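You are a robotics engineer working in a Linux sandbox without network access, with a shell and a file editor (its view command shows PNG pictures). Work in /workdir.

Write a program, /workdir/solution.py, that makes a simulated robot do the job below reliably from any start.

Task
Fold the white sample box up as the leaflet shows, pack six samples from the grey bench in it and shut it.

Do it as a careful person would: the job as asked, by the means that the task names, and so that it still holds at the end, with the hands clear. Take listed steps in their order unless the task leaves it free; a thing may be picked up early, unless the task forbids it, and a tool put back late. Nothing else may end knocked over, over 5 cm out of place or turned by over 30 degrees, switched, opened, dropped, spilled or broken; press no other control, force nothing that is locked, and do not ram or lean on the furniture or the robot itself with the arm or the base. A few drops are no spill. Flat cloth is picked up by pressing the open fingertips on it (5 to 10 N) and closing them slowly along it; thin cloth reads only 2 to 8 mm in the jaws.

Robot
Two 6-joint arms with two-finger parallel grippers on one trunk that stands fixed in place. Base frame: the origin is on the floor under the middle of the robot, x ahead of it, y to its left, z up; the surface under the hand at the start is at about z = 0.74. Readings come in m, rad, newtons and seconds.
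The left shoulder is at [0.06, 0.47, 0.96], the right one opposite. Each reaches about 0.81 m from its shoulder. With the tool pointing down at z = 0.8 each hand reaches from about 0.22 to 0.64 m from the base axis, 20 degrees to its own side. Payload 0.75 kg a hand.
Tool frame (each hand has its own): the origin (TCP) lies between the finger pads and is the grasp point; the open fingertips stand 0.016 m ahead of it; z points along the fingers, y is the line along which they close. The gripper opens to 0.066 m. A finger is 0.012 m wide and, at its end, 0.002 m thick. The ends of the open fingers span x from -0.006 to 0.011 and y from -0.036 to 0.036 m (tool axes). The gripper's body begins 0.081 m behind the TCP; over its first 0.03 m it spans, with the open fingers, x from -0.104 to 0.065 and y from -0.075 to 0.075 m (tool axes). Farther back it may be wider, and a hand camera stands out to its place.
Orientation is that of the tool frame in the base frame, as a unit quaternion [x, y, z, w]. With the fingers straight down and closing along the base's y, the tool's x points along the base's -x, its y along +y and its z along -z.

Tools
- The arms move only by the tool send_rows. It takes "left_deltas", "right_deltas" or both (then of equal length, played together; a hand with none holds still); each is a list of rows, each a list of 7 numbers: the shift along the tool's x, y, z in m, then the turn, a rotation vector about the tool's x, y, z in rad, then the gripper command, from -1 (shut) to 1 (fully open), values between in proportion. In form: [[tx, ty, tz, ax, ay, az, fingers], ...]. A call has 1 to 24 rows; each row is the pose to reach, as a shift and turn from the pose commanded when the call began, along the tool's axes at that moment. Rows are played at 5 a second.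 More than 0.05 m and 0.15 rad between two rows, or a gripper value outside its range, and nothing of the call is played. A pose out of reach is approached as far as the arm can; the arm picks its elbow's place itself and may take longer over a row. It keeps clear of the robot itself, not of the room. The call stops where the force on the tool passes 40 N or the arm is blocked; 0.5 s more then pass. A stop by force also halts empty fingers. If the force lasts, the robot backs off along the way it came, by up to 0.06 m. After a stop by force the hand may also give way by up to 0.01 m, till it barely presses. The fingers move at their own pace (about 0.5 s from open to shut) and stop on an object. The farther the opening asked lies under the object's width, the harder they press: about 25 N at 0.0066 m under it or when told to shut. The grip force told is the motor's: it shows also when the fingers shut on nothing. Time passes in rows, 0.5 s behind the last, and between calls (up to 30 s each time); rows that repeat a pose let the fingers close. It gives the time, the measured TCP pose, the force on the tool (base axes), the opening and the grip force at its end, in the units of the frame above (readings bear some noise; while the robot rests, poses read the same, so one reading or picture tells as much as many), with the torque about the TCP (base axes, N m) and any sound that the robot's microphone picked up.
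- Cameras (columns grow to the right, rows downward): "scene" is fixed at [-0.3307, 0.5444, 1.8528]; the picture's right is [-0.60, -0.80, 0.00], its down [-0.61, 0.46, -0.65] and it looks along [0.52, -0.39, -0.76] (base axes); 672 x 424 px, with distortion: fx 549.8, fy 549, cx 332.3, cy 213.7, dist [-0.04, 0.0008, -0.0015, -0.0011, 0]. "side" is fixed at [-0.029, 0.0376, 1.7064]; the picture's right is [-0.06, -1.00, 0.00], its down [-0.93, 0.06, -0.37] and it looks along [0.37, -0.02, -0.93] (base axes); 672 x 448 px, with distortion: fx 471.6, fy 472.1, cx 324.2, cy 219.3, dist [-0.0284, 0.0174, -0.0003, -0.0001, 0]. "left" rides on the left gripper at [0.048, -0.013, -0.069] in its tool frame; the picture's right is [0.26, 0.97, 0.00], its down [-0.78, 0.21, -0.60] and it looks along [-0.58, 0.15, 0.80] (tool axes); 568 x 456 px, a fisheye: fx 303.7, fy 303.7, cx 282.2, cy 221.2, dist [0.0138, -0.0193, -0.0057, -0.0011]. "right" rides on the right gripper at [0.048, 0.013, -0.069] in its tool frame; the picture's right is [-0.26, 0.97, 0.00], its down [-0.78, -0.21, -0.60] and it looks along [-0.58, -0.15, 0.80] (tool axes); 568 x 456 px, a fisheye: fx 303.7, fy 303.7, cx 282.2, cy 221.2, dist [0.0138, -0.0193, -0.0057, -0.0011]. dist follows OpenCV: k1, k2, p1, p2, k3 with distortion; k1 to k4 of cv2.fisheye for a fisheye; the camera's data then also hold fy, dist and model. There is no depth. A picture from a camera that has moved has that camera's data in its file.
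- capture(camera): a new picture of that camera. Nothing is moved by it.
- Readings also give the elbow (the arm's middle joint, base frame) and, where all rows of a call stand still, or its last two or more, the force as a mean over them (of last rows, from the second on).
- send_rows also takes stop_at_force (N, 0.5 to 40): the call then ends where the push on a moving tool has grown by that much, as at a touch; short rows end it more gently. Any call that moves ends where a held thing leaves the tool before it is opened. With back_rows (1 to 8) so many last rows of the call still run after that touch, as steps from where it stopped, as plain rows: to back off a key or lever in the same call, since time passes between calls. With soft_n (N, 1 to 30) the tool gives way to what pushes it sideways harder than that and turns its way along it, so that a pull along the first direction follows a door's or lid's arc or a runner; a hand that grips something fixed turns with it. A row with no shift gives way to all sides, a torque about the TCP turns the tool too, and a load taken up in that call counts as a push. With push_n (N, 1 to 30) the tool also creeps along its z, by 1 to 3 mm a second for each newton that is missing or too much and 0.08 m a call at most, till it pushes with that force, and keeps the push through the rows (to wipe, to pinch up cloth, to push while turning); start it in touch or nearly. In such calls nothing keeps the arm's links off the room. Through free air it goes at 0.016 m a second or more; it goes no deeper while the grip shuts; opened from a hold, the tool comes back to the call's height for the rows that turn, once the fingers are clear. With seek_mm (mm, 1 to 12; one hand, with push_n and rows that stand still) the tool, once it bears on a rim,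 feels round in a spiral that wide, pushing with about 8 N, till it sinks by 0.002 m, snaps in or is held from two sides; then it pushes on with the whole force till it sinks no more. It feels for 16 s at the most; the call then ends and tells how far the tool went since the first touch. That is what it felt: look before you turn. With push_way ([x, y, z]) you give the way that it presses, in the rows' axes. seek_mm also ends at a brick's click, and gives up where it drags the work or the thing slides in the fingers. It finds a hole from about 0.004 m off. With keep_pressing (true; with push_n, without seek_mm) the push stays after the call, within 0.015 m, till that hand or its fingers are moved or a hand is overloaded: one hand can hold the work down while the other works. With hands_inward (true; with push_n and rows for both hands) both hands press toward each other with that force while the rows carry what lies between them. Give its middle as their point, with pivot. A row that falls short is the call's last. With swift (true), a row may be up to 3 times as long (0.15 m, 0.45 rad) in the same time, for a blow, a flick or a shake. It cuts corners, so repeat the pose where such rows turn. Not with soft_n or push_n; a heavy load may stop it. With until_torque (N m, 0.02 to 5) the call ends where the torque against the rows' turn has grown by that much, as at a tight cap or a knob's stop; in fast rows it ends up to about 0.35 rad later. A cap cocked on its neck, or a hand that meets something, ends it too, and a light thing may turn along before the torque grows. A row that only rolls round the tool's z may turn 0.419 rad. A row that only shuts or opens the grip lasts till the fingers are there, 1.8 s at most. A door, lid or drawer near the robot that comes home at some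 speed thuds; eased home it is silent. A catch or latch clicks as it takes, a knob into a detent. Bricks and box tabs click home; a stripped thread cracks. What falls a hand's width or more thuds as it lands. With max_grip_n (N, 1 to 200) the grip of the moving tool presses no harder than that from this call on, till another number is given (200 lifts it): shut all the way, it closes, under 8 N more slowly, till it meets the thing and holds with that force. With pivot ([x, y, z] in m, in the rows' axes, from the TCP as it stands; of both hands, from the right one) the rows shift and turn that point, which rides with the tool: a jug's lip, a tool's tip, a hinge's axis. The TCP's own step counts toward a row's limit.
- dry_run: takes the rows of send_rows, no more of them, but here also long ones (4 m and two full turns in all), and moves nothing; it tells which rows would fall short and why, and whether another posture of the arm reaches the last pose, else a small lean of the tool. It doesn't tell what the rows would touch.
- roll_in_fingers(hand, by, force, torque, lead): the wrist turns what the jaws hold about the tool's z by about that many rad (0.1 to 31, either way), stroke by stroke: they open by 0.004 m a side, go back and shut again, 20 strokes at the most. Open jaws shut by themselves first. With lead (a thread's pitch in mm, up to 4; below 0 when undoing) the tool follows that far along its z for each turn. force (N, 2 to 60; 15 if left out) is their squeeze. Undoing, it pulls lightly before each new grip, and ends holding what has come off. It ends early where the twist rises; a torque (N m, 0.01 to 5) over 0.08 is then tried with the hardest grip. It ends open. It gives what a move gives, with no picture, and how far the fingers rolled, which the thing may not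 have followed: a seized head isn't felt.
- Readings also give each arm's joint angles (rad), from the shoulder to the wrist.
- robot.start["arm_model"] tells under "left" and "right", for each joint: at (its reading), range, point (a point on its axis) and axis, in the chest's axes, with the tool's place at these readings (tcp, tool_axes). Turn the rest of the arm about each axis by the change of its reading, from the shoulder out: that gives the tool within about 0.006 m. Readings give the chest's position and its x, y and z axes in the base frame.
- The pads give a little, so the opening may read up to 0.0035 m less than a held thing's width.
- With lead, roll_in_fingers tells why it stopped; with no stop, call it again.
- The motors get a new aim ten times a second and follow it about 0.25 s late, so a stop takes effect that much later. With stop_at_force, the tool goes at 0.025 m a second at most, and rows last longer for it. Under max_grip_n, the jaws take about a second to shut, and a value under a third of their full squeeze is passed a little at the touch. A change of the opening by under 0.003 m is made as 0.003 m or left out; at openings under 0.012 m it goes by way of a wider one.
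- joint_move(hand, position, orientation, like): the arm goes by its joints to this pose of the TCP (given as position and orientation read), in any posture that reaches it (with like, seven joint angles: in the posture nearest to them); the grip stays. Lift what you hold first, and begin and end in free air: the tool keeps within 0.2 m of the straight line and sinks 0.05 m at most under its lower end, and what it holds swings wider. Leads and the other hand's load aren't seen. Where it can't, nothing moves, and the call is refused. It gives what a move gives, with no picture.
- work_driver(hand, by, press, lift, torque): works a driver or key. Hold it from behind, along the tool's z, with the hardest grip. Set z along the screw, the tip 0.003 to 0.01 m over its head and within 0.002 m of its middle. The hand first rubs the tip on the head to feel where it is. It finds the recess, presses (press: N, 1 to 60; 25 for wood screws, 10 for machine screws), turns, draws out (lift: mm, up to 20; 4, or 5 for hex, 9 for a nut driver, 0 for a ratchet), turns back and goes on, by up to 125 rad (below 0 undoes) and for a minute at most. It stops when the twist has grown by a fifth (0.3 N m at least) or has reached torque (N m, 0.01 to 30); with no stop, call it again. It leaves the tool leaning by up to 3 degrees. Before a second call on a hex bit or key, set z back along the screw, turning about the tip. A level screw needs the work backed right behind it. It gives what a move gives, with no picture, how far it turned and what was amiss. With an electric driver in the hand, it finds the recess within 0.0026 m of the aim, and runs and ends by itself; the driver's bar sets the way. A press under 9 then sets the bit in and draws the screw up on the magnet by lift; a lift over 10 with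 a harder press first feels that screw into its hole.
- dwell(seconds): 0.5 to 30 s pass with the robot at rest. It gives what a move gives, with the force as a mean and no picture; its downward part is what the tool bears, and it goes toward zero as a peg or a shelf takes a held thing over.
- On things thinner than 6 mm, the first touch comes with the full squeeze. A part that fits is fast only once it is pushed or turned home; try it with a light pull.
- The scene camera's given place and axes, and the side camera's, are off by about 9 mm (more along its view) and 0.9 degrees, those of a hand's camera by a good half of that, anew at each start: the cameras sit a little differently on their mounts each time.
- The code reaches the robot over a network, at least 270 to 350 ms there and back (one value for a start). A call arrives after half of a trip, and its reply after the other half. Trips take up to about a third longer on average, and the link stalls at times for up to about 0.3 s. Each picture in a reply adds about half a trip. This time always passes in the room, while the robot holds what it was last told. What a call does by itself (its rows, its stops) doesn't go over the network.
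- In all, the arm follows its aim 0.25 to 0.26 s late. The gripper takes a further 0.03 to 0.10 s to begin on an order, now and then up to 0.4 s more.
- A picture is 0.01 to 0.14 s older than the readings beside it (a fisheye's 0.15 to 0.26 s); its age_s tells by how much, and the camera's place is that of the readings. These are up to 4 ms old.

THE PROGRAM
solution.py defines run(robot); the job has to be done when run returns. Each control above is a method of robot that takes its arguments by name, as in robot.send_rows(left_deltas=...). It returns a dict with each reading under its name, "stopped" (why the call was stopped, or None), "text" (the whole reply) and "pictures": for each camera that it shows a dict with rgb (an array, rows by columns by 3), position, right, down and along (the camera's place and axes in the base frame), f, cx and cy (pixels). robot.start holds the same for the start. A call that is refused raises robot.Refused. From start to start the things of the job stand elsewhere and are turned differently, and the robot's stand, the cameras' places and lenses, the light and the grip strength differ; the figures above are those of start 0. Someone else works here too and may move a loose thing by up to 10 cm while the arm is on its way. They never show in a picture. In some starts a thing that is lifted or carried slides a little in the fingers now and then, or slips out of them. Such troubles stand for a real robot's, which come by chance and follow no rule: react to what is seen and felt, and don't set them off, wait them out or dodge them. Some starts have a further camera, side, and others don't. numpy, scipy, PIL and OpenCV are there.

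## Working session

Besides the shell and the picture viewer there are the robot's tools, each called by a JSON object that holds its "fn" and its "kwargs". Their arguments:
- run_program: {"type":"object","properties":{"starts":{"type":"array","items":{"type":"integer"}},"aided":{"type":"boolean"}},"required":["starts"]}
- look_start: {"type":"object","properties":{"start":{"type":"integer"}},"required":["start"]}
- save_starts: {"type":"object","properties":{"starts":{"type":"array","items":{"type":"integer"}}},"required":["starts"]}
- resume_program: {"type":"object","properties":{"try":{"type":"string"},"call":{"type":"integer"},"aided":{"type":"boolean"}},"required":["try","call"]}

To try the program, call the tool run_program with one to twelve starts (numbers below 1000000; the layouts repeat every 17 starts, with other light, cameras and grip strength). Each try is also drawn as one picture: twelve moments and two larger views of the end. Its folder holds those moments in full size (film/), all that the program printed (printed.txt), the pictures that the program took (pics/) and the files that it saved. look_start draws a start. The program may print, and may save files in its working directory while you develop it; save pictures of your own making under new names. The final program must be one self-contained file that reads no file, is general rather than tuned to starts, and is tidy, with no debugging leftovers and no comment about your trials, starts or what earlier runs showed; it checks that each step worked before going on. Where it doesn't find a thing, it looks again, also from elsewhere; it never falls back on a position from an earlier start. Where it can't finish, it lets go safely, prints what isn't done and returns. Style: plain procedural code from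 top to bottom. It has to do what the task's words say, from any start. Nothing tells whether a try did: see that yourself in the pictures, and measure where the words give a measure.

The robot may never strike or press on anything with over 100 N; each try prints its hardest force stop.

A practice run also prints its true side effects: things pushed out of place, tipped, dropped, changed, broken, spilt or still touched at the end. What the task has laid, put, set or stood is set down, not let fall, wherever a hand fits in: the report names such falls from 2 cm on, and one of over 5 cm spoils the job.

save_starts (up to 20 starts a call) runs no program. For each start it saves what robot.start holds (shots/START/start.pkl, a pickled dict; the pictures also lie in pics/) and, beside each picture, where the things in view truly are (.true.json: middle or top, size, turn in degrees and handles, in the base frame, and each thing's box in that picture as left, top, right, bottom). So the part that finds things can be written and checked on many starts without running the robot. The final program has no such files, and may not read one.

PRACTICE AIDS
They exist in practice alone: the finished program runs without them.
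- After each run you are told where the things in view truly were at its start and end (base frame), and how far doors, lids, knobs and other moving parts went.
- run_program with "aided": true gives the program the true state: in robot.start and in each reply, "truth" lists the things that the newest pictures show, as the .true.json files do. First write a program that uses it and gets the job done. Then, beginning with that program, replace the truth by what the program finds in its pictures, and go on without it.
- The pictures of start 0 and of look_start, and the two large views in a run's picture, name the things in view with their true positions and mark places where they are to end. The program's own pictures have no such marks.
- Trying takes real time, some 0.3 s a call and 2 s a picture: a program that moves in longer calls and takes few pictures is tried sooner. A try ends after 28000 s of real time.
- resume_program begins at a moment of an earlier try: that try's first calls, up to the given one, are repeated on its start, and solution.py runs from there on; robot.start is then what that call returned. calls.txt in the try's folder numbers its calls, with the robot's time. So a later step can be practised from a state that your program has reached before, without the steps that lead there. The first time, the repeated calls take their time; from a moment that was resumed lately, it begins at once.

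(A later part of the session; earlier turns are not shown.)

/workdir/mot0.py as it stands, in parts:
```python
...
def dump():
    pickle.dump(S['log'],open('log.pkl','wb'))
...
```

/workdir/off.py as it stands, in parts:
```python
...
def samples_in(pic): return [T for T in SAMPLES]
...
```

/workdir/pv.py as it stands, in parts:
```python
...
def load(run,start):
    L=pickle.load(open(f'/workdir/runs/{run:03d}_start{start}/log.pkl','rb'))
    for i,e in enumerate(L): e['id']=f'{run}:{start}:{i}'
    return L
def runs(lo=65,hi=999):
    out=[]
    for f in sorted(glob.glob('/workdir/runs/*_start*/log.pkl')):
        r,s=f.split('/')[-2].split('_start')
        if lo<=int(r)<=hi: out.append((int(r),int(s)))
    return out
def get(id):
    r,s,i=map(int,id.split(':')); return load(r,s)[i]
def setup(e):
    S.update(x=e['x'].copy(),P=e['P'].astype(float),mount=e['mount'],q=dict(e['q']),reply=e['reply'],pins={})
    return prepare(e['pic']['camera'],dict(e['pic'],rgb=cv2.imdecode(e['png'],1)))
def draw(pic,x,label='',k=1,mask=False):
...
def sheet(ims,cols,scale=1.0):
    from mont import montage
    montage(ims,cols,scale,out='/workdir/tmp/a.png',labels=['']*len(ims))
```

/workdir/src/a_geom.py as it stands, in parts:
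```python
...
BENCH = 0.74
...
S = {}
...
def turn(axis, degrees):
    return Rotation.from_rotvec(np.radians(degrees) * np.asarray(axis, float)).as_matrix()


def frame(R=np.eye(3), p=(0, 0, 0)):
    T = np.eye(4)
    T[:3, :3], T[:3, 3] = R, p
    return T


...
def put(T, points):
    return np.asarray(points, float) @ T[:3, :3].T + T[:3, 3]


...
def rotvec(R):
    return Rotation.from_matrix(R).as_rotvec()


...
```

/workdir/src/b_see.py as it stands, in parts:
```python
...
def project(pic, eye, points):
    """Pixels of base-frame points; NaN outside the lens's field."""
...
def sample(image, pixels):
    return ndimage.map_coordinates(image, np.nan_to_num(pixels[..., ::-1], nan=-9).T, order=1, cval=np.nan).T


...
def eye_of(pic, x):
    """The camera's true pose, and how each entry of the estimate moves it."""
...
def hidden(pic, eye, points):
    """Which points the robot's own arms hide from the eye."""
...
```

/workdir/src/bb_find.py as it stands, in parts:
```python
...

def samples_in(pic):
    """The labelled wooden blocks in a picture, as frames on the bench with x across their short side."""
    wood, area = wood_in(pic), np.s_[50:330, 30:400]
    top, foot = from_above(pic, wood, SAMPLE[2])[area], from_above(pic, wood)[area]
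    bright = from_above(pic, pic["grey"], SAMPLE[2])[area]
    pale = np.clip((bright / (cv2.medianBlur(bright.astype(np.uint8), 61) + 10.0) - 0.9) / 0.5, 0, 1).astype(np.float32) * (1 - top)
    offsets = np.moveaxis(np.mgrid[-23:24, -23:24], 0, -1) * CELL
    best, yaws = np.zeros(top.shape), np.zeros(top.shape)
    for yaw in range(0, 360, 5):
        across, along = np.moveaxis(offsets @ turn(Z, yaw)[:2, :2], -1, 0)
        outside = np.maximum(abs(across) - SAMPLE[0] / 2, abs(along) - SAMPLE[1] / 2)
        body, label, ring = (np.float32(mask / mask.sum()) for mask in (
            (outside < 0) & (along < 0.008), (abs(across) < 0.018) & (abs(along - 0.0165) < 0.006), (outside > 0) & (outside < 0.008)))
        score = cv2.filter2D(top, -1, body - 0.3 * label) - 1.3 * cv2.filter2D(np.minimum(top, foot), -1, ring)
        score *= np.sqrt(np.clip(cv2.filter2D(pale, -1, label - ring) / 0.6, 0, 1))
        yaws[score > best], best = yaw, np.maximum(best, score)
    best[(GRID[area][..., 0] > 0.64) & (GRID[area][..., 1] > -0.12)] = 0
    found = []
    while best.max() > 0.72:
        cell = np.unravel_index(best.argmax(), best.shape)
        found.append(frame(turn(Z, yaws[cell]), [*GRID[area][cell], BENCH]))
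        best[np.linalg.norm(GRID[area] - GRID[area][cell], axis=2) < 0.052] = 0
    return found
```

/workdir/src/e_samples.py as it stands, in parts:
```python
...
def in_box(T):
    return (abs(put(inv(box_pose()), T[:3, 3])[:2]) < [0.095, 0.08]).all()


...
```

{"fn": "run_program", "kwargs": {"starts": [0,1,3,4,6,10], "aided": true}}

```text
start 0: the program ran to its end; ended at 1040 s after 456 calls; force stops 0; side effects: none; picture: runs/070_start0/film.png
truly, at the start (base frame, m): white sample box middle [0.417, 0.175, 0.741], turned 29.0 degrees; sample middle [0.546, -0.045, 0.749], turned -113.0 degrees; white sample box inside top [0.416, 0.177, 0.743], turned 29.0 degrees; sample middle [0.45, -0.128, 0.749], turned -103.0 degrees; sample middle [0.358, -0.046, 0.749], turned -118.0 degrees; sample middle [0.223, -0.075, 0.749], turned -118.0 degrees; sample middle [0.362, -0.223, 0.749], turned -96.0 degrees; sample middle [0.309, -0.141, 0.749], turned -95.0 degrees; white sample box left side middle [0.313, 0.117, 0.741], turned to 0.0 degrees (shut 90.0, open 0.0); white sample box left front ear middle [0.365, 0.024, 0.741], turned to -0.0 degrees (shut 90.0, open 0.0); white sample box front wall middle [0.468, 0.085, 0.741], turned to -0.0 degrees (shut 90.0, open 0.0); white sample box wall top middle [0.48, 0.062, 0.741], turned to -0.0 degrees (shut 90.0, open 0.0); white sample box left back ear middle [0.262, 0.208, 0.741], turned to 0.0 degrees (shut 90.0, open 0.0); white sample box inner wall middle [0.493, 0.04, 0.741], turned to 0.0 degrees (shut 90.0, open 0.0); white sample box back wall middle [0.366, 0.266, 0.741], turned to -0.0 degrees (shut 90.0, open 0.0); white sample box right side middle [0.521, 0.234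, 0.741], turned to 0.0 degrees (shut 90.0, open 0.0)
truly, at the end (base frame, m): white sample box middle [0.405, -0.136, 0.741], turned -9.0 degrees; sample middle [0.399, -0.17, 0.752], turned 170.0 degrees; white sample box inside top [0.405, -0.134, 0.743], turned -9.0 degrees; sample middle [0.345, -0.16, 0.752], turned 170.0 degrees; sample middle [0.412, -0.101, 0.752], turned 171.0 degrees; sample middle [0.454, -0.176, 0.752], turned 170.0 degrees; sample middle [0.358, -0.097, 0.752], turned 170.0 degrees; sample middle [0.463, -0.108, 0.752], turned 171.0 degrees; white sample box wall top middle [0.393, -0.213, 0.787], turned to 90.3 degrees (shut 90.0, open 0.0); white sample box front wall middle [0.393, -0.216, 0.764], turned to 89.3 degrees (shut 90.0, open 0.0); white sample box left front ear middle [0.326, -0.203, 0.764], turned to 89.6 degrees (shut 90.0, open 0.0); white sample box inner wall middle [0.394, -0.209, 0.764], turned to 88.8 degrees (shut 90.0, open 0.0); white sample box lid flap middle [0.394, -0.206, 0.762], turned to 88.4 degrees (shut 90.0, open 0.0); white sample box lid middle [0.406, -0.131, 0.783], turned to 91.9 degrees (shut 90.0, open 0.0); white sample box left lid wing middle [0.314, -0.119, 0.766], turned to 87.6 degrees (shut 90.0, open 0.0); white sample box left side middle [0.31, -0.121, 0.764], turned to 89.4 degrees (shut 90.0, open 0.0)
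truly, parts that move: white sample box left side turns from 90 (shut) to 0 (open) degrees: 0 at the start, 0 to 161.2 on the way, 89.4 at the end; white sample box left front ear turns from 90 (shut) to 0 (open) degrees: -0 at the start, -78.9 to 150.5 on the way, 89.6 at the end; white sample box front wall turns from 90 (shut) to 0 (open) degrees: -0 at the start, -0 to 90.8 on the way, 89.3 at the end; white sample box wall top turns from 90 (shut) to 0 (open) degrees: -0 at the start, -0 to 98.1 on the way, 90.3 at the end; white sample box left back ear turns from 90 (shut) to 0 (open) degrees: 0 at the start, -78.9 to 167.2 on the way, 90 at the end; white sample box inner wall turns from 90 (shut) to 0 (open) degrees: 0 at the start, 0 to 109.7 on the way, 88.8 at the end; white sample box back wall turns from 90 (shut) to 0 (open) degrees: -0 at the start, -1.3 to 90.5 on the way, 90.5 at the end; white sample box right side turns from 90 (shut) to 0 (open) degrees: 0 at the start, 0 to 160.9 on the way, 89.4 at the end
43 survey ok (1 fixes)
175 clear_bench ok
330 start_sides ok (1 fixes)
408 fold_sides ok
477 fold_front_ears ok
562 fold_front ok (1 fixes)
607 fold_back_ears ok
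645 raise_lid ok
729 bend_lid_flaps ok
928 pack ok
1030 shut ok (3 fixes)
The box is folded, packed and shut.

start 1: the program ran to its end; ended at 1039 s after 461 calls; force stops 0; side effects: none; picture: runs/070_start1/film.png
truly, at the start (base frame, m): white sample box middle [0.374, 0.135, 0.741], turned 12.0 degrees; sample middle [0.51, -0.205, 0.749], turned -97.0 degrees; white sample box inside top [0.374, 0.137, 0.743], turned 12.0 degrees; sample middle [0.417, -0.132, 0.749], turned -105.0 degrees; sample middle [0.543, -0.086, 0.749], turned -62.0 degrees; sample middle [0.316, -0.118, 0.749], turned -105.0 degrees; sample middle [0.432, -0.264, 0.749], turned -88.0 degrees; sample middle [0.352, -0.233, 0.749], turned -60.0 degrees; white sample box front wall middle [0.396, 0.033, 0.741], turned to -0.0 degrees (shut 90.0, open 0.0); white sample box wall top middle [0.401, 0.008, 0.741], turned to -0.0 degrees (shut 90.0, open 0.0); white sample box left front ear middle [0.28, 0.006, 0.741], turned to -0.0 degrees (shut 90.0, open 0.0); white sample box left side middle [0.257, 0.11, 0.741], turned to 0.0 degrees (shut 90.0, open 0.0); white sample box inner wall middle [0.406, -0.017, 0.741], turned to 0.0 degrees (shut 90.0, open 0.0); white sample box right front ear middle [0.513, 0.055, 0.741], turned to -0.0 degrees (shut 90.0, open 0.0); white sample box back wall middle [0.353, 0.237, 0.741], turned to -0.0 degrees (shut 90.0, open 0.0); white sample box right side middle [0.491, 0.159, 0.741], turned to 0.0 degrees (shut 90.0, open 0.0)
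truly, at the end (base frame, m): white sample box middle [0.406, -0.127, 0.741], turned -11.0 degrees; sample middle [0.398, -0.16, 0.752], turned 170.0 degrees; white sample box inside top [0.406, -0.126, 0.743], turned -11.0 degrees; sample middle [0.345, -0.149, 0.752], turned 169.0 degrees; sample middle [0.41, -0.094, 0.752], turned 168.0 degrees; sample middle [0.453, -0.168, 0.752], turned 169.0 degrees; sample middle [0.356, -0.086, 0.752], turned 168.0 degrees; sample middle [0.464, -0.105, 0.752], turned 168.0 degrees; white sample box wall top middle [0.392, -0.205, 0.787], turned to 89.9 degrees (shut 90.0, open 0.0); white sample box front wall middle [0.391, -0.208, 0.764], turned to 89.3 degrees (shut 90.0, open 0.0); white sample box inner wall middle [0.392, -0.201, 0.764], turned to 89.2 degrees (shut 90.0, open 0.0); white sample box left front ear middle [0.325, -0.192, 0.764], turned to 89.6 degrees (shut 90.0, open 0.0); white sample box lid flap middle [0.393, -0.198, 0.762], turned to 88.4 degrees (shut 90.0, open 0.0); white sample box lid middle [0.407, -0.123, 0.783], turned to 92.0 degrees (shut 90.0, open 0.0); white sample box left lid wing middle [0.315, -0.108, 0.766], turned to 87.6 degrees (shut 90.0, open 0.0); white sample box left side middle [0.311, -0.11, 0.764], turned to 89.4 degrees (shut 90.0, open 0.0)
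truly, parts that move: white sample box front wall turns from 90 (shut) to 0 (open) degrees: -0 at the start, -0 to 90.4 on the way, 89.3 at the end; white sample box wall top turns from 90 (shut) to 0 (open) degrees: -0 at the start, -0 to 97.8 on the way, 89.9 at the end; white sample box left front ear turns from 90 (shut) to 0 (open) degrees: -0 at the start, -78.9 to 149 on the way, 89.6 at the end; white sample box left side turns from 90 (shut) to 0 (open) degrees: 0 at the start, 0 to 161.1 on the way, 89.4 at the end; white sample box inner wall turns from 90 (shut) to 0 (open) degrees: 0 at the start, 0 to 111.2 on the way, 89.2 at the end; white sample box right front ear turns from 90 (shut) to 0 (open) degrees: -0 at the start, -78.4 to 144.4 on the way, 89.6 at the end; white sample box back wall turns from 90 (shut) to 0 (open) degrees: -0 at the start, -1.3 to 90.5 on the way, 90.5 at the end; white sample box right side turns from 90 (shut) to 0 (open) degrees: 0 at the start, 0 to 160.8 on the way, 89.4 at the end
41 survey ok
171 clear_bench ok
309 start_sides ok (1 fixes)
386 fold_sides ok
454 fold_front_ears ok
541 fold_front ok (1 fixes)
589 fold_back_ears ok
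627 raise_lid ok
709 bend_lid_flaps ok
926 pack ok
1029 shut ok (2 fixes)
The box is folded, packed and shut.

start 3: the program ran to its end; ended at 182 s after 131 calls; force stops 0; side effects: none; picture: runs/070_start3/film.png
truly, at the start (base frame, m): white sample box middle [0.448, 0.249, 0.741], turned 17.0 degrees; sample middle [0.486, -0.097, 0.749], turned -110.0 degrees; white sample box inside top [0.448, 0.251, 0.743], turned 17.0 degrees; sample middle [0.36, -0.164, 0.749], turned -70.0 degrees; sample middle [0.34, 0.005, 0.749], turned -96.0 degrees; sample middle [0.257, -0.058, 0.749], turned -77.0 degrees; sample middle [0.521, -0.18, 0.749], turned -61.0 degrees; sample middle [0.435, -0.01, 0.749], turned -104.0 degrees; white sample box left side middle [0.334, 0.215, 0.741], turned to 0.0 degrees (shut 90.0, open 0.0); white sample box left front ear middle [0.365, 0.112, 0.741], turned to -0.0 degrees (shut 90.0, open 0.0); white sample box left back ear middle [0.305, 0.314, 0.741], turned to 0.0 degrees (shut 90.0, open 0.0); white sample box front wall middle [0.478, 0.149, 0.741], turned to -0.0 degrees (shut 90.0, open 0.0); white sample box wall top middle [0.486, 0.124, 0.741], turned to -0.0 degrees (shut 90.0, open 0.0); white sample box back wall middle [0.418, 0.349, 0.741], turned to -0.0 degrees (shut 90.0, open 0.0); white sample box inner wall middle [0.493, 0.1, 0.741], turned to 0.0 degrees (shut 90.0, open 0.0); white sample box right side middle [0.563, 0.283, 0.741], turned to 0.0 degrees (shut 90.0, open 0.0)
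truly, at the end (base frame, m): white sample box middle [0.448, 0.249, 0.741], turned 17.0 degrees; sample middle [0.486, -0.097, 0.749], turned -110.0 degrees; white sample box inside top [0.448, 0.251, 0.743], turned 17.0 degrees; sample middle [0.36, -0.164, 0.749], turned -70.0 degrees; sample middle [0.34, 0.005, 0.749], turned -96.0 degrees; sample middle [0.257, -0.058, 0.749], turned -77.0 degrees; sample middle [0.521, -0.18, 0.749], turned -61.0 degrees; sample middle [0.435, -0.01, 0.749], turned -104.0 degrees; white sample box back wall middle [0.418, 0.349, 0.741], turned to -0.0 degrees (shut 90.0, open 0.0); white sample box left side middle [0.334, 0.215, 0.741], turned to 0.0 degrees (shut 90.0, open 0.0); white sample box left back ear middle [0.305, 0.314, 0.741], turned to 0.0 degrees (shut 90.0, open 0.0); white sample box front wall middle [0.478, 0.149, 0.741], turned to -0.0 degrees (shut 90.0, open 0.0); white sample box right side middle [0.563, 0.283, 0.741], turned to 0.0 degrees (shut 90.0, open 0.0); white sample box right back ear middle [0.533, 0.382, 0.741], turned to 0.0 degrees (shut 90.0, open 0.0); white sample box lid middle [0.39, 0.444, 0.741], turned to 0.0 degrees (shut 90.0, open 0.0); white sample box left front ear middle [0.365, 0.112, 0.741], turned to -0.0 degrees (shut 90.0, open 0.0)
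truly, parts that move: white sample box left side turns from 90 (shut) to 0 (open) degrees: 0 at the start, 0 to 0 on the way, 0 at the end; white sample box left front ear turns from 90 (shut) to 0 (open) degrees: -0 at the start, -0 to -0 on the way, -0 at the end; white sample box left back ear turns from 90 (shut) to 0 (open) degrees: 0 at the start, 0 to 0 on the way, 0 at the end; white sample box front wall turns from 90 (shut) to 0 (open) degrees: -0 at the start, -0 to -0 on the way, -0 at the end; white sample box wall top turns from 90 (shut) to 0 (open) degrees: -0 at the start, -0 to -0 on the way, -0 at the end; white sample box back wall turns from 90 (shut) to 0 (open) degrees: -0 at the start, -0 to -0 on the way, -0 at the end; white sample box inner wall turns from 90 (shut) to 0 (open) degrees: 0 at the start, 0 to 0 on the way, 0 at the end; white sample box right side turns from 90 (shut) to 0 (open) degrees: 0 at the start, 0 to 0 on the way, 0 at the end
40 survey ok
76 clear_bench SETBACK I see 5 samples on the bench, not 6
Setback: I see 5 samples on the bench, not 6
127 clear_bench SETBACK I see 5 samples on the bench, not 6
Setback: I see 5 samples on the bench, not 6
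181 clear_bench SETBACK I see 5 samples on the bench, not 6

start 4: the program ran to its end; ended at 198 s after 131 calls; force stops 0; side effects: none; picture: runs/070_start4/film.png
truly, at the start (base frame, m): white sample box middle [0.448, 0.206, 0.741], turned -3.0 degrees; sample middle [0.506, -0.023, 0.749], turned -72.0 degrees; white sample box inside top [0.449, 0.207, 0.743], turned -3.0 degrees; sample middle [0.322, -0.017, 0.749], turned -82.0 degrees; sample middle [0.257, -0.117, 0.749], turned -99.0 degrees; sample middle [0.407, -0.031, 0.749], turned -61.0 degrees; sample middle [0.53, -0.123, 0.749], turned -112.0 degrees; sample middle [0.352, -0.126, 0.749], turned -100.0 degrees; white sample box left side middle [0.329, 0.213, 0.741], turned to 0.0 degrees (shut 90.0, open 0.0); white sample box left front ear middle [0.323, 0.106, 0.741], turned to -0.0 degrees (shut 90.0, open 0.0); white sample box front wall middle [0.442, 0.101, 0.741], turned to -0.0 degrees (shut 90.0, open 0.0); white sample box wall top middle [0.441, 0.076, 0.741], turned to -0.0 degrees (shut 90.0, open 0.0); white sample box left back ear middle [0.336, 0.316, 0.741], turned to 0.0 degrees (shut 90.0, open 0.0); white sample box back wall middle [0.455, 0.31, 0.741], turned to -0.0 degrees (shut 90.0, open 0.0); white sample box inner wall middle [0.439, 0.05, 0.741], turned to 0.0 degrees (shut 90.0, open 0.0); white sample box right side middle [0.567, 0.198, 0.741], turned to 0.0 degrees (shut 90.0, open 0.0)
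truly, at the end (base frame, m): white sample box middle [0.448, 0.206, 0.741], turned -3.0 degrees; sample middle [0.506, -0.023, 0.749], turned -72.0 degrees; white sample box inside top [0.449, 0.207, 0.743], turned -3.0 degrees; sample middle [0.322, -0.017, 0.749], turned -82.0 degrees; sample middle [0.257, -0.117, 0.749], turned -99.0 degrees; sample middle [0.407, -0.031, 0.749], turned -61.0 degrees; sample middle [0.53, -0.123, 0.749], turned -112.0 degrees; sample middle [0.352, -0.126, 0.749], turned -100.0 degrees; white sample box back wall middle [0.455, 0.31, 0.741], turned to -0.0 degrees (shut 90.0, open 0.0); white sample box left side middle [0.329, 0.213, 0.741], turned to 0.0 degrees (shut 90.0, open 0.0); white sample box left back ear middle [0.336, 0.316, 0.741], turned to 0.0 degrees (shut 90.0, open 0.0); white sample box front wall middle [0.442, 0.101, 0.741], turned to -0.0 degrees (shut 90.0, open 0.0); white sample box right side middle [0.567, 0.198, 0.741], turned to 0.0 degrees (shut 90.0, open 0.0); white sample box wall top middle [0.441, 0.076, 0.741], turned to -0.0 degrees (shut 90.0, open 0.0); white sample box right back ear middle [0.573, 0.302, 0.741], turned to 0.0 degrees (shut 90.0, open 0.0); white sample box left front ear middle [0.323, 0.106, 0.741], turned to -0.0 degrees (shut 90.0, open 0.0)
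truly, parts that move: white sample box left side turns from 90 (shut) to 0 (open) degrees: 0 at the start, 0 to 0 on the way, 0 at the end; white sample box left front ear turns from 90 (shut) to 0 (open) degrees: -0 at the start, -0 to -0 on the way, -0 at the end; white sample box front wall turns from 90 (shut) to 0 (open) degrees: -0 at the start, -0 to -0 on the way, -0 at the end; white sample box wall top turns from 90 (shut) to 0 (open) degrees: -0 at the start, -0 to -0 on the way, -0 at the end; white sample box left back ear turns from 90 (shut) to 0 (open) degrees: 0 at the start, 0 to 0 on the way, 0 at the end; white sample box back wall turns from 90 (shut) to 0 (open) degrees: -0 at the start, -0 to -0 on the way, -0 at the end; white sample box inner wall turns from 90 (shut) to 0 (open) degrees: 0 at the start, 0 to 0 on the way, 0 at the end; white sample box right side turns from 90 (shut) to 0 (open) degrees: 0 at the start, 0 to 0 on the way, 0 at the end
43 survey ok (1 fixes)
82 clear_bench SETBACK I see 5 samples on the bench, not 6
Setback: I see 5 samples on the bench, not 6
138 clear_bench SETBACK I see 5 samples on the bench, not 6
Setback: I see 5 samples on the bench, not 6
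197 clear_bench SETBACK I see 5 samples on the bench, not 6

start 6: the program ran to its end; ended at 1110 s after 490 calls; force stops 0; side effects: none; picture: runs/070_start6/film.png
truly, at the start (base frame, m): white sample box middle [0.41, 0.166, 0.741], turned -22.0 degrees; sample middle [0.388, -0.158, 0.749], turned -110.0 degrees; white sample box inside top [0.411, 0.168, 0.743], turned -22.0 degrees; sample middle [0.3, -0.153, 0.749], turned -100.0 degrees; sample middle [0.53, -0.113, 0.749], turned -69.0 degrees; sample middle [0.318, -0.05, 0.749], turned -119.0 degrees; sample middle [0.43, -0.075, 0.749], turned -101.0 degrees; sample middle [0.378, -0.231, 0.749], turned -89.0 degrees; white sample box left front ear middle [0.26, 0.112, 0.741], turned to -0.0 degrees (shut 90.0, open 0.0); white sample box front wall middle [0.371, 0.069, 0.741], turned to -0.0 degrees (shut 90.0, open 0.0); white sample box wall top middle [0.362, 0.045, 0.741], turned to -0.0 degrees (shut 90.0, open 0.0); white sample box left side middle [0.3, 0.211, 0.741], turned to 0.0 degrees (shut 90.0, open 0.0); white sample box inner wall middle [0.352, 0.022, 0.741], turned to 0.0 degrees (shut 90.0, open 0.0); white sample box left back ear middle [0.339, 0.307, 0.741], turned to 0.0 degrees (shut 90.0, open 0.0); white sample box right front ear middle [0.481, 0.022, 0.741], turned to -0.0 degrees (shut 90.0, open 0.0); white sample box back wall middle [0.449, 0.263, 0.741], turned to -0.0 degrees (shut 90.0, open 0.0)
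truly, at the end (base frame, m): white sample box middle [0.412, -0.131, 0.741], turned -9.0 degrees; sample middle [0.406, -0.164, 0.752], turned 171.0 degrees; white sample box inside top [0.412, -0.129, 0.743], turned -9.0 degrees; sample middle [0.353, -0.156, 0.752], turned 170.0 degrees; sample middle [0.417, -0.097, 0.752], turned 171.0 degrees; sample middle [0.461, -0.17, 0.752], turned 171.0 degrees; sample middle [0.365, -0.085, 0.752], turned 170.0 degrees; sample middle [0.471, -0.106, 0.752], turned 170.0 degrees; white sample box wall top middle [0.4, -0.208, 0.787], turned to 89.7 degrees (shut 90.0, open 0.0); white sample box front wall middle [0.4, -0.212, 0.764], turned to 89.3 degrees (shut 90.0, open 0.0); white sample box left front ear middle [0.333, -0.198, 0.764], turned to 89.6 degrees (shut 90.0, open 0.0); white sample box inner wall middle [0.401, -0.205, 0.764], turned to 89.4 degrees (shut 90.0, open 0.0); white sample box lid flap middle [0.401, -0.201, 0.762], turned to 88.4 degrees (shut 90.0, open 0.0); white sample box right front ear middle [0.468, -0.218, 0.764], turned to 89.6 degrees (shut 90.0, open 0.0); white sample box lid middle [0.413, -0.126, 0.783], turned to 92.0 degrees (shut 90.0, open 0.0); white sample box left side middle [0.316, -0.116, 0.764], turned to 89.4 degrees (shut 90.0, open 0.0)
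truly, parts that move: white sample box left front ear turns from 90 (shut) to 0 (open) degrees: -0 at the start, -78.9 to 149.7 on the way, 89.6 at the end; white sample box front wall turns from 90 (shut) to 0 (open) degrees: -0 at the start, -0 to 90.4 on the way, 89.3 at the end; white sample box wall top turns from 90 (shut) to 0 (open) degrees: -0 at the start, -0 to 98.3 on the way, 89.7 at the end; white sample box left side turns from 90 (shut) to 0 (open) degrees: 0 at the start, 0 to 161 on the way, 89.4 at the end; white sample box inner wall turns from 90 (shut) to 0 (open) degrees: 0 at the start, 0 to 109.9 on the way, 89.4 at the end; white sample box left back ear turns from 90 (shut) to 0 (open) degrees: 0 at the start, -78.9 to 167.5 on the way, 90 at the end; white sample box right front ear turns from 90 (shut) to 0 (open) degrees: -0 at the start, -78.7 to 148.4 on the way, 89.6 at the end; white sample box back wall turns from 90 (shut) to 0 (open) degrees: -0 at the start, -1.3 to 90.5 on the way, 90.5 at the end
42 survey ok (1 fixes)
211 clear_bench ok
404 start_sides ok (1 fixes)
482 fold_sides ok
550 fold_front_ears ok
633 fold_front ok (2 fixes)
679 fold_back_ears ok
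717 raise_lid ok
800 bend_lid_flaps ok
998 pack ok (1 fixes)
1100 shut ok (2 fixes)
The box is folded, packed and shut.

start 10: the program ran to its end; ended at 186 s after 131 calls; force stops 0; side effects: none; picture: runs/070_start10/film.png
truly, at the start (base frame, m): white sample box middle [0.404, 0.239, 0.741], turned -15.0 degrees; sample middle [0.54, -0.112, 0.749], turned -101.0 degrees; white sample box inside top [0.404, 0.241, 0.743], turned -15.0 degrees; sample middle [0.387, -0.132, 0.749], turned -122.0 degrees; sample middle [0.459, -0.016, 0.749], turned -68.0 degrees; sample middle [0.274, -0.123, 0.749], turned -71.0 degrees; sample middle [0.546, 0.019, 0.749], turned -92.0 degrees; sample middle [0.264, -0.012, 0.749], turned -91.0 degrees; white sample box front wall middle [0.376, 0.139, 0.741], turned to -0.0 degrees (shut 90.0, open 0.0); white sample box wall top middle [0.369, 0.114, 0.741], turned to -0.0 degrees (shut 90.0, open 0.0); white sample box inner wall middle [0.363, 0.089, 0.741], turned to 0.0 degrees (shut 90.0, open 0.0); white sample box left front ear middle [0.261, 0.168, 0.741], turned to -0.0 degrees (shut 90.0, open 0.0); white sample box left side middle [0.289, 0.271, 0.741], turned to 0.0 degrees (shut 90.0, open 0.0); white sample box right front ear middle [0.49, 0.105, 0.741], turned to -0.0 degrees (shut 90.0, open 0.0); white sample box right side middle [0.519, 0.208, 0.741], turned to 0.0 degrees (shut 90.0, open 0.0); white sample box back wall middle [0.431, 0.34, 0.741], turned to -0.0 degrees (shut 90.0, open 0.0)
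truly, at the end (base frame, m): white sample box middle [0.404, 0.239, 0.741], turned -15.0 degrees; sample middle [0.54, -0.112, 0.749], turned -101.0 degrees; white sample box inside top [0.404, 0.241, 0.743], turned -15.0 degrees; sample middle [0.387, -0.132, 0.749], turned -122.0 degrees; sample middle [0.459, -0.016, 0.749], turned -68.0 degrees; sample middle [0.274, -0.123, 0.749], turned -71.0 degrees; sample middle [0.546, 0.019, 0.749], turned -92.0 degrees; sample middle [0.264, -0.012, 0.749], turned -91.0 degrees; white sample box back wall middle [0.431, 0.34, 0.741], turned to -0.0 degrees (shut 90.0, open 0.0); white sample box left side middle [0.289, 0.271, 0.741], turned to 0.0 degrees (shut 90.0, open 0.0); white sample box left back ear middle [0.317, 0.371, 0.741], turned to 0.0 degrees (shut 90.0, open 0.0); white sample box front wall middle [0.376, 0.139, 0.741], turned to -0.0 degrees (shut 90.0, open 0.0); white sample box right side middle [0.519, 0.208, 0.741], turned to 0.0 degrees (shut 90.0, open 0.0); white sample box wall top middle [0.369, 0.114, 0.741], turned to -0.0 degrees (shut 90.0, open 0.0); white sample box right back ear middle [0.546, 0.308, 0.741], turned to 0.0 degrees (shut 90.0, open 0.0); white sample box left front ear middle [0.261, 0.168, 0.741], turned to -0.0 degrees (shut 90.0, open 0.0)
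truly, parts that move: white sample box front wall turns from 90 (shut) to 0 (open) degrees: -0 at the start, -0 to -0 on the way, -0 at the end; white sample box wall top turns from 90 (shut) to 0 (open) degrees: -0 at the start, -0 to -0 on the way, -0 at the end; white sample box inner wall turns from 90 (shut) to 0 (open) degrees: 0 at the start, 0 to 0 on the way, 0 at the end; white sample box left front ear turns from 90 (shut) to 0 (open) degrees: -0 at the start, -0 to -0 on the way, -0 at the end; white sample box left side turns from 90 (shut) to 0 (open) degrees: 0 at the start, 0 to 0 on the way, 0 at the end; white sample box right front ear turns from 90 (shut) to 0 (open) degrees: -0 at the start, -0 to -0 on the way, -0 at the end; white sample box right side turns from 90 (shut) to 0 (open) degrees: 0 at the start, 0 to 0 on the way, 0 at the end; white sample box back wall turns from 90 (shut) to 0 (open) degrees: -0 at the start, -0 to -0 on the way, -0 at the end
41 survey ok
77 clear_bench SETBACK I see 5 samples on the bench, not 6
Setback: I see 5 samples on the bench, not 6
130 clear_bench SETBACK I see 5 samples on the bench, not 6
Setback: I see 5 samples on the bench, not 6
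185 clear_bench SETBACK I see 5 samples on the bench, not 6
```

```bash
cd /workdir
cat > tmp/s.py <<'E'
exec(open('/workdir/pv.py').read())
for r,s in ((70,3),(70,4),(70,10)):
    L=load(r,s)
    allt={}
    for e in L:
        for t in e['samples']: allt[tuple(np.round(t['centre'][:2],3))]=1
    print(r,s,[tuple(float(x) for x in k) for k in allt])
    n=0
    for e in L:
        if e['who'].startswith('find_samples') and n<8:
            n+=1
            pic=setup(e); f=samples_in(pic)
            print(e['id'],[tuple(int(x) for x in np.round(T[:2,3]*1000)) for T in f])
ims=[draw(setup(get(i)),None,i) for i in sys.argv[1:]]
if ims: sheet(ims,3,0.8)
E
python3 tmp/s.py
```

```text
70 3 [(0.486, -0.097), (0.36, -0.164), (0.34, 0.005), (0.257, -0.058), (0.521, -0.18), (0.435, -0.01)]
70:3:11 [(486, -98), (522, -180), (360, -164), (340, 4)]
70:3:12 [(434, -6), (486, -94)]
70:3:13 [(522, -180), (488, -98), (436, -10)]
70:3:14 [(434, -12), (486, -98), (360, -164)]
70:3:15 [(522, -182)]
70:3:16 [(488, -96), (436, -8), (522, -180)]
70:3:17 [(436, -10), (522, -182), (488, -98), (342, 4)]
70:3:18 [(486, -100), (434, -12), (360, -166), (520, -182)]
70 4 [(0.506, -0.023), (0.322, -0.017), (0.257, -0.117), (0.407, -0.031), (0.53, -0.123), (0.352, -0.126)]
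70:4:11 [(508, -20), (322, -16), (354, -124), (532, -120)]
70:4:12 [(508, -18), (430, -26)]
70:4:13 [(408, -30), (508, -20), (532, -120)]
70:4:14 [(354, -124), (408, -30), (322, -16), (508, -20)]
70:4:15 [(322, -14), (352, -122)]
70:4:16 [(506, -20), (532, -120)]
70:4:17 [(408, -30), (322, -16), (532, -120), (508, -22)]
70:4:18 [(354, -124), (508, -20), (408, -28), (532, -120), (322, -16)]
70 10 [(0.54, -0.112), (0.387, -0.132), (0.459, -0.016), (0.274, -0.123), (0.546, 0.019), (0.264, -0.012)]
70:10:11 [(548, 24), (462, -10), (544, -106), (390, -126), (266, -8)]
70:10:12 [(392, -126), (464, -10)]
70:10:13 [(548, 24), (462, -12), (544, -106)]
70:10:14 [(548, 24), (390, -126), (462, -12), (266, -10)]
70:10:15 [(546, -104)]
70:10:16 [(544, -106), (550, 24)]
70:10:17 [(548, 24), (390, -126), (462, -12), (544, -106)]
70:10:18 [(392, -126), (464, -10), (546, -106), (552, 26)]
```

```bash
cd /workdir; python3 tmp/s.py 70:3:11 70:3:14 70:3:18 70:4:14 70:4:18 70:10:14 >/dev/null
```

```text
(no output)
```

View /workdir/tmp/a.png

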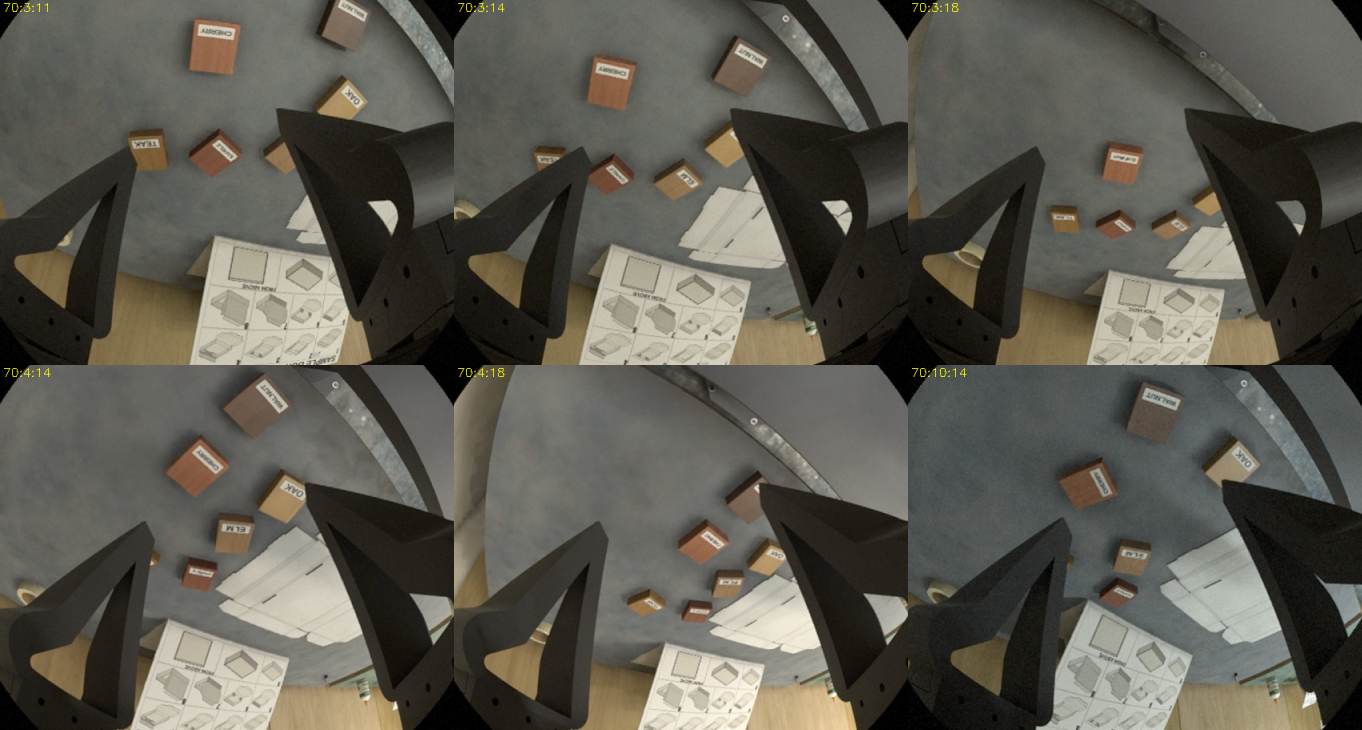

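```bash
cd /workdir; python3 - <<'E'
exec(open('/workdir/pv.py').read())
e=get('70:3:14'); print(e['samples'][0]); 
E
cat > tmp/s2.py <<'E'
exec(open('/workdir/pv.py').read())
rows=[]
for r,s in runs():
    L=load(r,s)
    for e in L:
        if not e['who'].startswith(('find_samples','pick')): continue
        pic=setup(e); eye=eye_of(pic,S['x'])[0]
        col=cv2.GaussianBlur(pic["rgb"].astype(np.float32),(0,0),0.8)+8
        w=np.log(col[...,0]/col[...,2]); rg=np.log(col[...,0]/col[...,1])
        lit=(pic["grey"]>0.25*pic["white"])&(w<np.percentile(w,70))
        for t in e['samples']:
            T=frame(turn(Z,t['yaw']),t['centre'])
            g=np.array([(a,b,0.009) for a in np.linspace(-.012,.012,5) for b in np.linspace(-.012,.0,3)])
            P=put(T,g); 
            if hidden(pic,eye[:3,3],P).any(): continue
            px=project(pic,eye,P)
            ring=project(pic,eye,put(T,[(0.05*np.cos(a),0.05*np.sin(a),-0.009) for a in np.linspace(0,6.28,30)]))
            if not np.isfinite(sample(w,px)).all(): continue
            rows.append((np.median(sample(w,px))-np.median(w[lit]),np.median(sample(rg,px))-np.median(rg[lit]),np.median(sample(w,px))-np.nanmedian(sample(w,ring)),np.median(sample(rg,px))-np.nanmedian(sample(rg,ring)),np.median(sample(col[...,0],px)),e['id']))
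rows.sort()
print(len(rows))
for r in rows[:40]: print('%.2f %.2f | %.2f %.2f R%.0f %s'%r)
print(np.percentile([r[0] for r in rows],[1,5,10,20,30,50])*100)
E
python3 tmp/s2.py
```

```text
{'name': 'sample', 'centre': [0.486, -0.097, 0.749], 'size': [0.046, 0.056, 0.018], 'yaw': -110.0, 'tilt': 0, 'foot_top_z': [0.74, 0.758]}
875
0.08 0.06 | 0.08 0.05 R144 70:10:41
0.08 0.05 | 0.08 0.05 R142 70:10:28
0.08 0.05 | 0.09 0.05 R149 70:10:15
0.11 0.08 | 0.12 0.07 R108 70:10:31
0.12 0.07 | 0.12 0.06 R111 70:10:18
0.12 0.08 | 0.12 0.08 R118 70:10:44
0.13 0.07 | 0.13 0.07 R151 70:10:12
0.13 0.07 | 0.12 0.06 R120 70:10:38
0.14 0.07 | 0.05 0.02 R141 66:7:20
0.15 0.08 | 0.13 0.07 R121 70:10:25
0.15 0.09 | 0.15 0.09 R141 70:10:16
0.15 0.07 | 0.06 0.02 R132 65:7:26
0.15 0.09 | 0.17 0.09 R120 70:10:27
0.16 0.09 | 0.19 0.10 R109 70:10:40
0.16 0.10 | 0.15 0.09 R122 70:10:42
0.17 0.10 | 0.14 0.08 R140 70:6:17
0.18 0.11 | 0.19 0.11 R116 70:10:29
0.19 0.12 | 0.20 0.12 R99 70:10:14
0.19 0.12 | 0.19 0.11 R106 70:4:28
0.19 0.12 | 0.19 0.12 R122 70:4:41
0.19 0.09 | -0.01 -0.03 R120 70:1:19
0.20 0.10 | 0.18 0.10 R116 70:10:37
0.20 0.10 | 0.19 0.10 R125 70:10:18
0.20 0.09 | 0.18 0.09 R118 65:7:26
0.20 0.11 | 0.19 0.10 R107 70:10:44
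0.21 0.13 | 0.21 0.12 R124 70:4:15
0.21 0.15 | 0.23 0.15 R114 65:2:12
0.21 0.15 | 0.23 0.16 R119 66:2:12
0.21 0.11 | 0.21 0.11 R127 70:10:11
0.21 0.15 | 0.24 0.15 R119 67:2:12
0.21 0.10 | 0.19 0.10 R104 70:10:31
0.21 0.15 | 0.22 0.16 R117 70:3:11
0.22 0.15 | 0.22 0.15 R125 70:3:24
0.22 0.14 | 0.15 0.11 R137 70:1:73
0.22 0.15 | 0.22 0.15 R120 70:3:37
0.22 0.10 | 0.22 0.09 R110 70:10:24
0.23 0.11 | 0.22 0.12 R112 70:10:40
0.23 0.10 | 0.22 0.09 R125 66:7:20
0.23 0.12 | 0.23 0.13 R122 70:1:74
0.24 0.13 | -0.22 -0.10 R127 65:7:26
[14.4 24.5 34.8 44.6 49.6 57.9]
```

```bash
cd /workdir; cat > tmp/s3.py <<'E'
exec(open('/workdir/pv.py').read())
from multiprocessing import Pool
cv2.setNumThreads(1)
if len(sys.argv)>1: exec(open(sys.argv[1]).read())
def one(rs):
    out=[]
    for e in load(*rs):
        if not e['who'].startswith(('find_samples','pick')) or (rs[0]==70 and rs[1] in(3,4,10) and int(e['id'].split(':')[2])>20): continue
        pic=setup(e); eye=eye_of(pic,S['x'])[0]
        SC.clear(); f=samples_in(pic); used=set()
        for t in e['samples']:
            T=frame(turn(Z,t['yaw']),t['centre'])
            P=put(T,[(a,b,0.009) for a in(-.022,0,.022) for b in(-.027,0,.027)])
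            px=project(pic,eye,P); vis=not hidden(pic,eye[:3,3],P).any() and np.isfinite(sample(pic['grey'],px)).all()
            d=[np.linalg.norm(F[:2,3]-T[:2,3]) for F in f]
            k=int(np.argmin(d)) if d and min(d)<0.016 else None
            used.add(k)
            inb=in_box(T)
            if k is not None:
                dy=(np.degrees(rotvec(f[k][:3,:3])[2])-t['yaw']+90)%180-90
                out.append(('hit',e['id'],SC[k],vis,inb,dy,e['who'],np.linalg.norm(eye[:3,3]-T[:3,3])))
            elif vis: out.append(('miss',e['id'],0,vis,inb,np.round(T[:2,3]*1000),e['who'],np.linalg.norm(eye[:3,3]-T[:3,3])))
        for k,F in enumerate(f):
            if k not in used: out.append(('fp',e['id'],SC[k],0,in_box(F),np.round(F[:2,3]*1000),e['who'],0))
    return out
src=open('/workdir/src/bb_find.py').read()
SC=[]
exec(src[src.index('def samples_in'):].replace('        found.append(','        SC.append(best.max())\n        found.append(').replace('> 0.72','> 0.45')) if not hasattr(samples_in,'sc') else None
R=sum(Pool(2).map(one,runs()),[])
pickle.dump(R,open('/workdir/tmp/s3.pkl','wb'))
h=[r for r in R if r[0]!='fp' and r[3] and not r[4]]
print('visible',len(h),'score pct',np.percentile([r[2] for r in h],[1,2,5,10,25,50])*100)
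print('low',[(r[1],round(float(r[2]),2),r[6][:4],round(r[7],2)) for r in sorted(h,key=lambda r:r[2])[:24]])
print('fp',[(r[1],round(float(r[2]),2),r[4],tuple(map(int,r[5]))) for r in sorted([r for r in R if r[0]=='fp'],key=lambda r:-r[2])[:14]])
print('yaw bad',[(r[1],round(float(r[2]),2),int(r[5])) for r in R if r[0]=='hit' and abs(r[5])>9 and r[2]>0.65][:14])
E
time python3 tmp/s3.py | sed 's/np.float64//g; s/np.False_/F/g; s/np.True_/T/g'
```

```text
visible 520 score pct [61.2 66.  79.8 86.5 90.3 92.6]
low [('70:10:15', 0.0, 'find', (0.35)), ('70:4:15', 0.0, 'find', (0.35)), ('70:6:20', 0.51, 'pick', (0.49)), ('66:8:16', 0.57, 'pick', (0.5)), ('70:10:16', 0.61, 'find', (0.34)), ('70:4:14', 0.61, 'find', (0.26)), ('65:7:26', 0.61, 'pick', (0.46)), ('67:13:12', 0.63, 'find', (0.27)), ('66:8:11', 0.64, 'find', (0.28)), ('70:10:14', 0.64, 'find', (0.26)), ('67:13:17', 0.66, 'pick', (0.26)), ('66:7:20', 0.66, 'pick', (0.46)), ('70:6:20', 0.68, 'pick', (0.45)), ('70:6:17', 0.68, 'pick', (0.43)), ('70:6:26', 0.69, 'pick', (0.39)), ('70:1:19', 0.73, 'pick', (0.45)), ('67:2:66', 0.73, 'find', (0.42)), ('70:6:20', 0.76, 'pick', (0.44)), ('70:0:18', 0.76, 'pick', (0.48)), ('67:2:66', 0.76, 'find', (0.37)), ('67:13:14', 0.77, 'pick', (0.27)), ('67:13:14', 0.77, 'pick', (0.2)), ('67:13:17', 0.78, 'pick', (0.2)), ('65:7:26', 0.79, 'pick', (0.41))]
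fp [('70:0:15', 0.88, F, (680, -490)), ('66:14:18', 0.85, F, (480, -322)), ('67:5:62', 0.84, F, (378, -480)), ('66:8:16', 0.83, F, (404, 24)), ('67:5:17', 0.83, F, (420, -312)), ('66:8:19', 0.81, F, (574, -314)), ('70:6:77', 0.77, F, (210, -448)), ('66:8:20', 0.77, F, (478, -310)), ('70:6:68', 0.76, F, (314, -482)), ('66:14:20', 0.76, F, (444, 0)), ('65:14:17', 0.76, F, (444, -4)), ('67:5:77', 0.76, F, (284, -462)), ('70:6:65', 0.75, F, (366, -478)), ('65:14:23', 0.75, F, (536, -330))]
yaw bad [('66:8:12', 0.74, -12)]
real	2m50.699s
user	5m17.246s
sys	0m3.935s
```

```bash
cd /workdir; cat > tmp/s4.py <<'E'
exec(open('/workdir/pv.py').read())
R=pickle.load(open('/workdir/tmp/s3.pkl','rb'))
ims=[]
for r in sorted([r for r in R if r[0]=='fp'],key=lambda r:-r[2])[:18]:
    e=get(r[1]); pic=setup(e); eye=eye_of(pic,S['x'])[0]
    p=project(pic,eye,np.r_[r[5]/1000,BENCH+.018]); im=cv2.copyMakeBorder(draw(pic,None),80,80,80,80,0)
    x,y=p.astype(int); im=cv2.resize(im[y+20:y+140,x+20:x+140],None,fx=1.8,fy=1.8); cv2.circle(im,(108,108),3,(0,0,255),-1)
    cv2.putText(im,f"{r[1]} {r[2]:.2f} d{np.linalg.norm(eye[:2,3]-r[5]/1000):.2f}",(3,14),0,0.45,(0,255,255),1); ims.append(im)
sheet(ims,6)
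E
python3 tmp/s4.py
```

```text
(no output)
```

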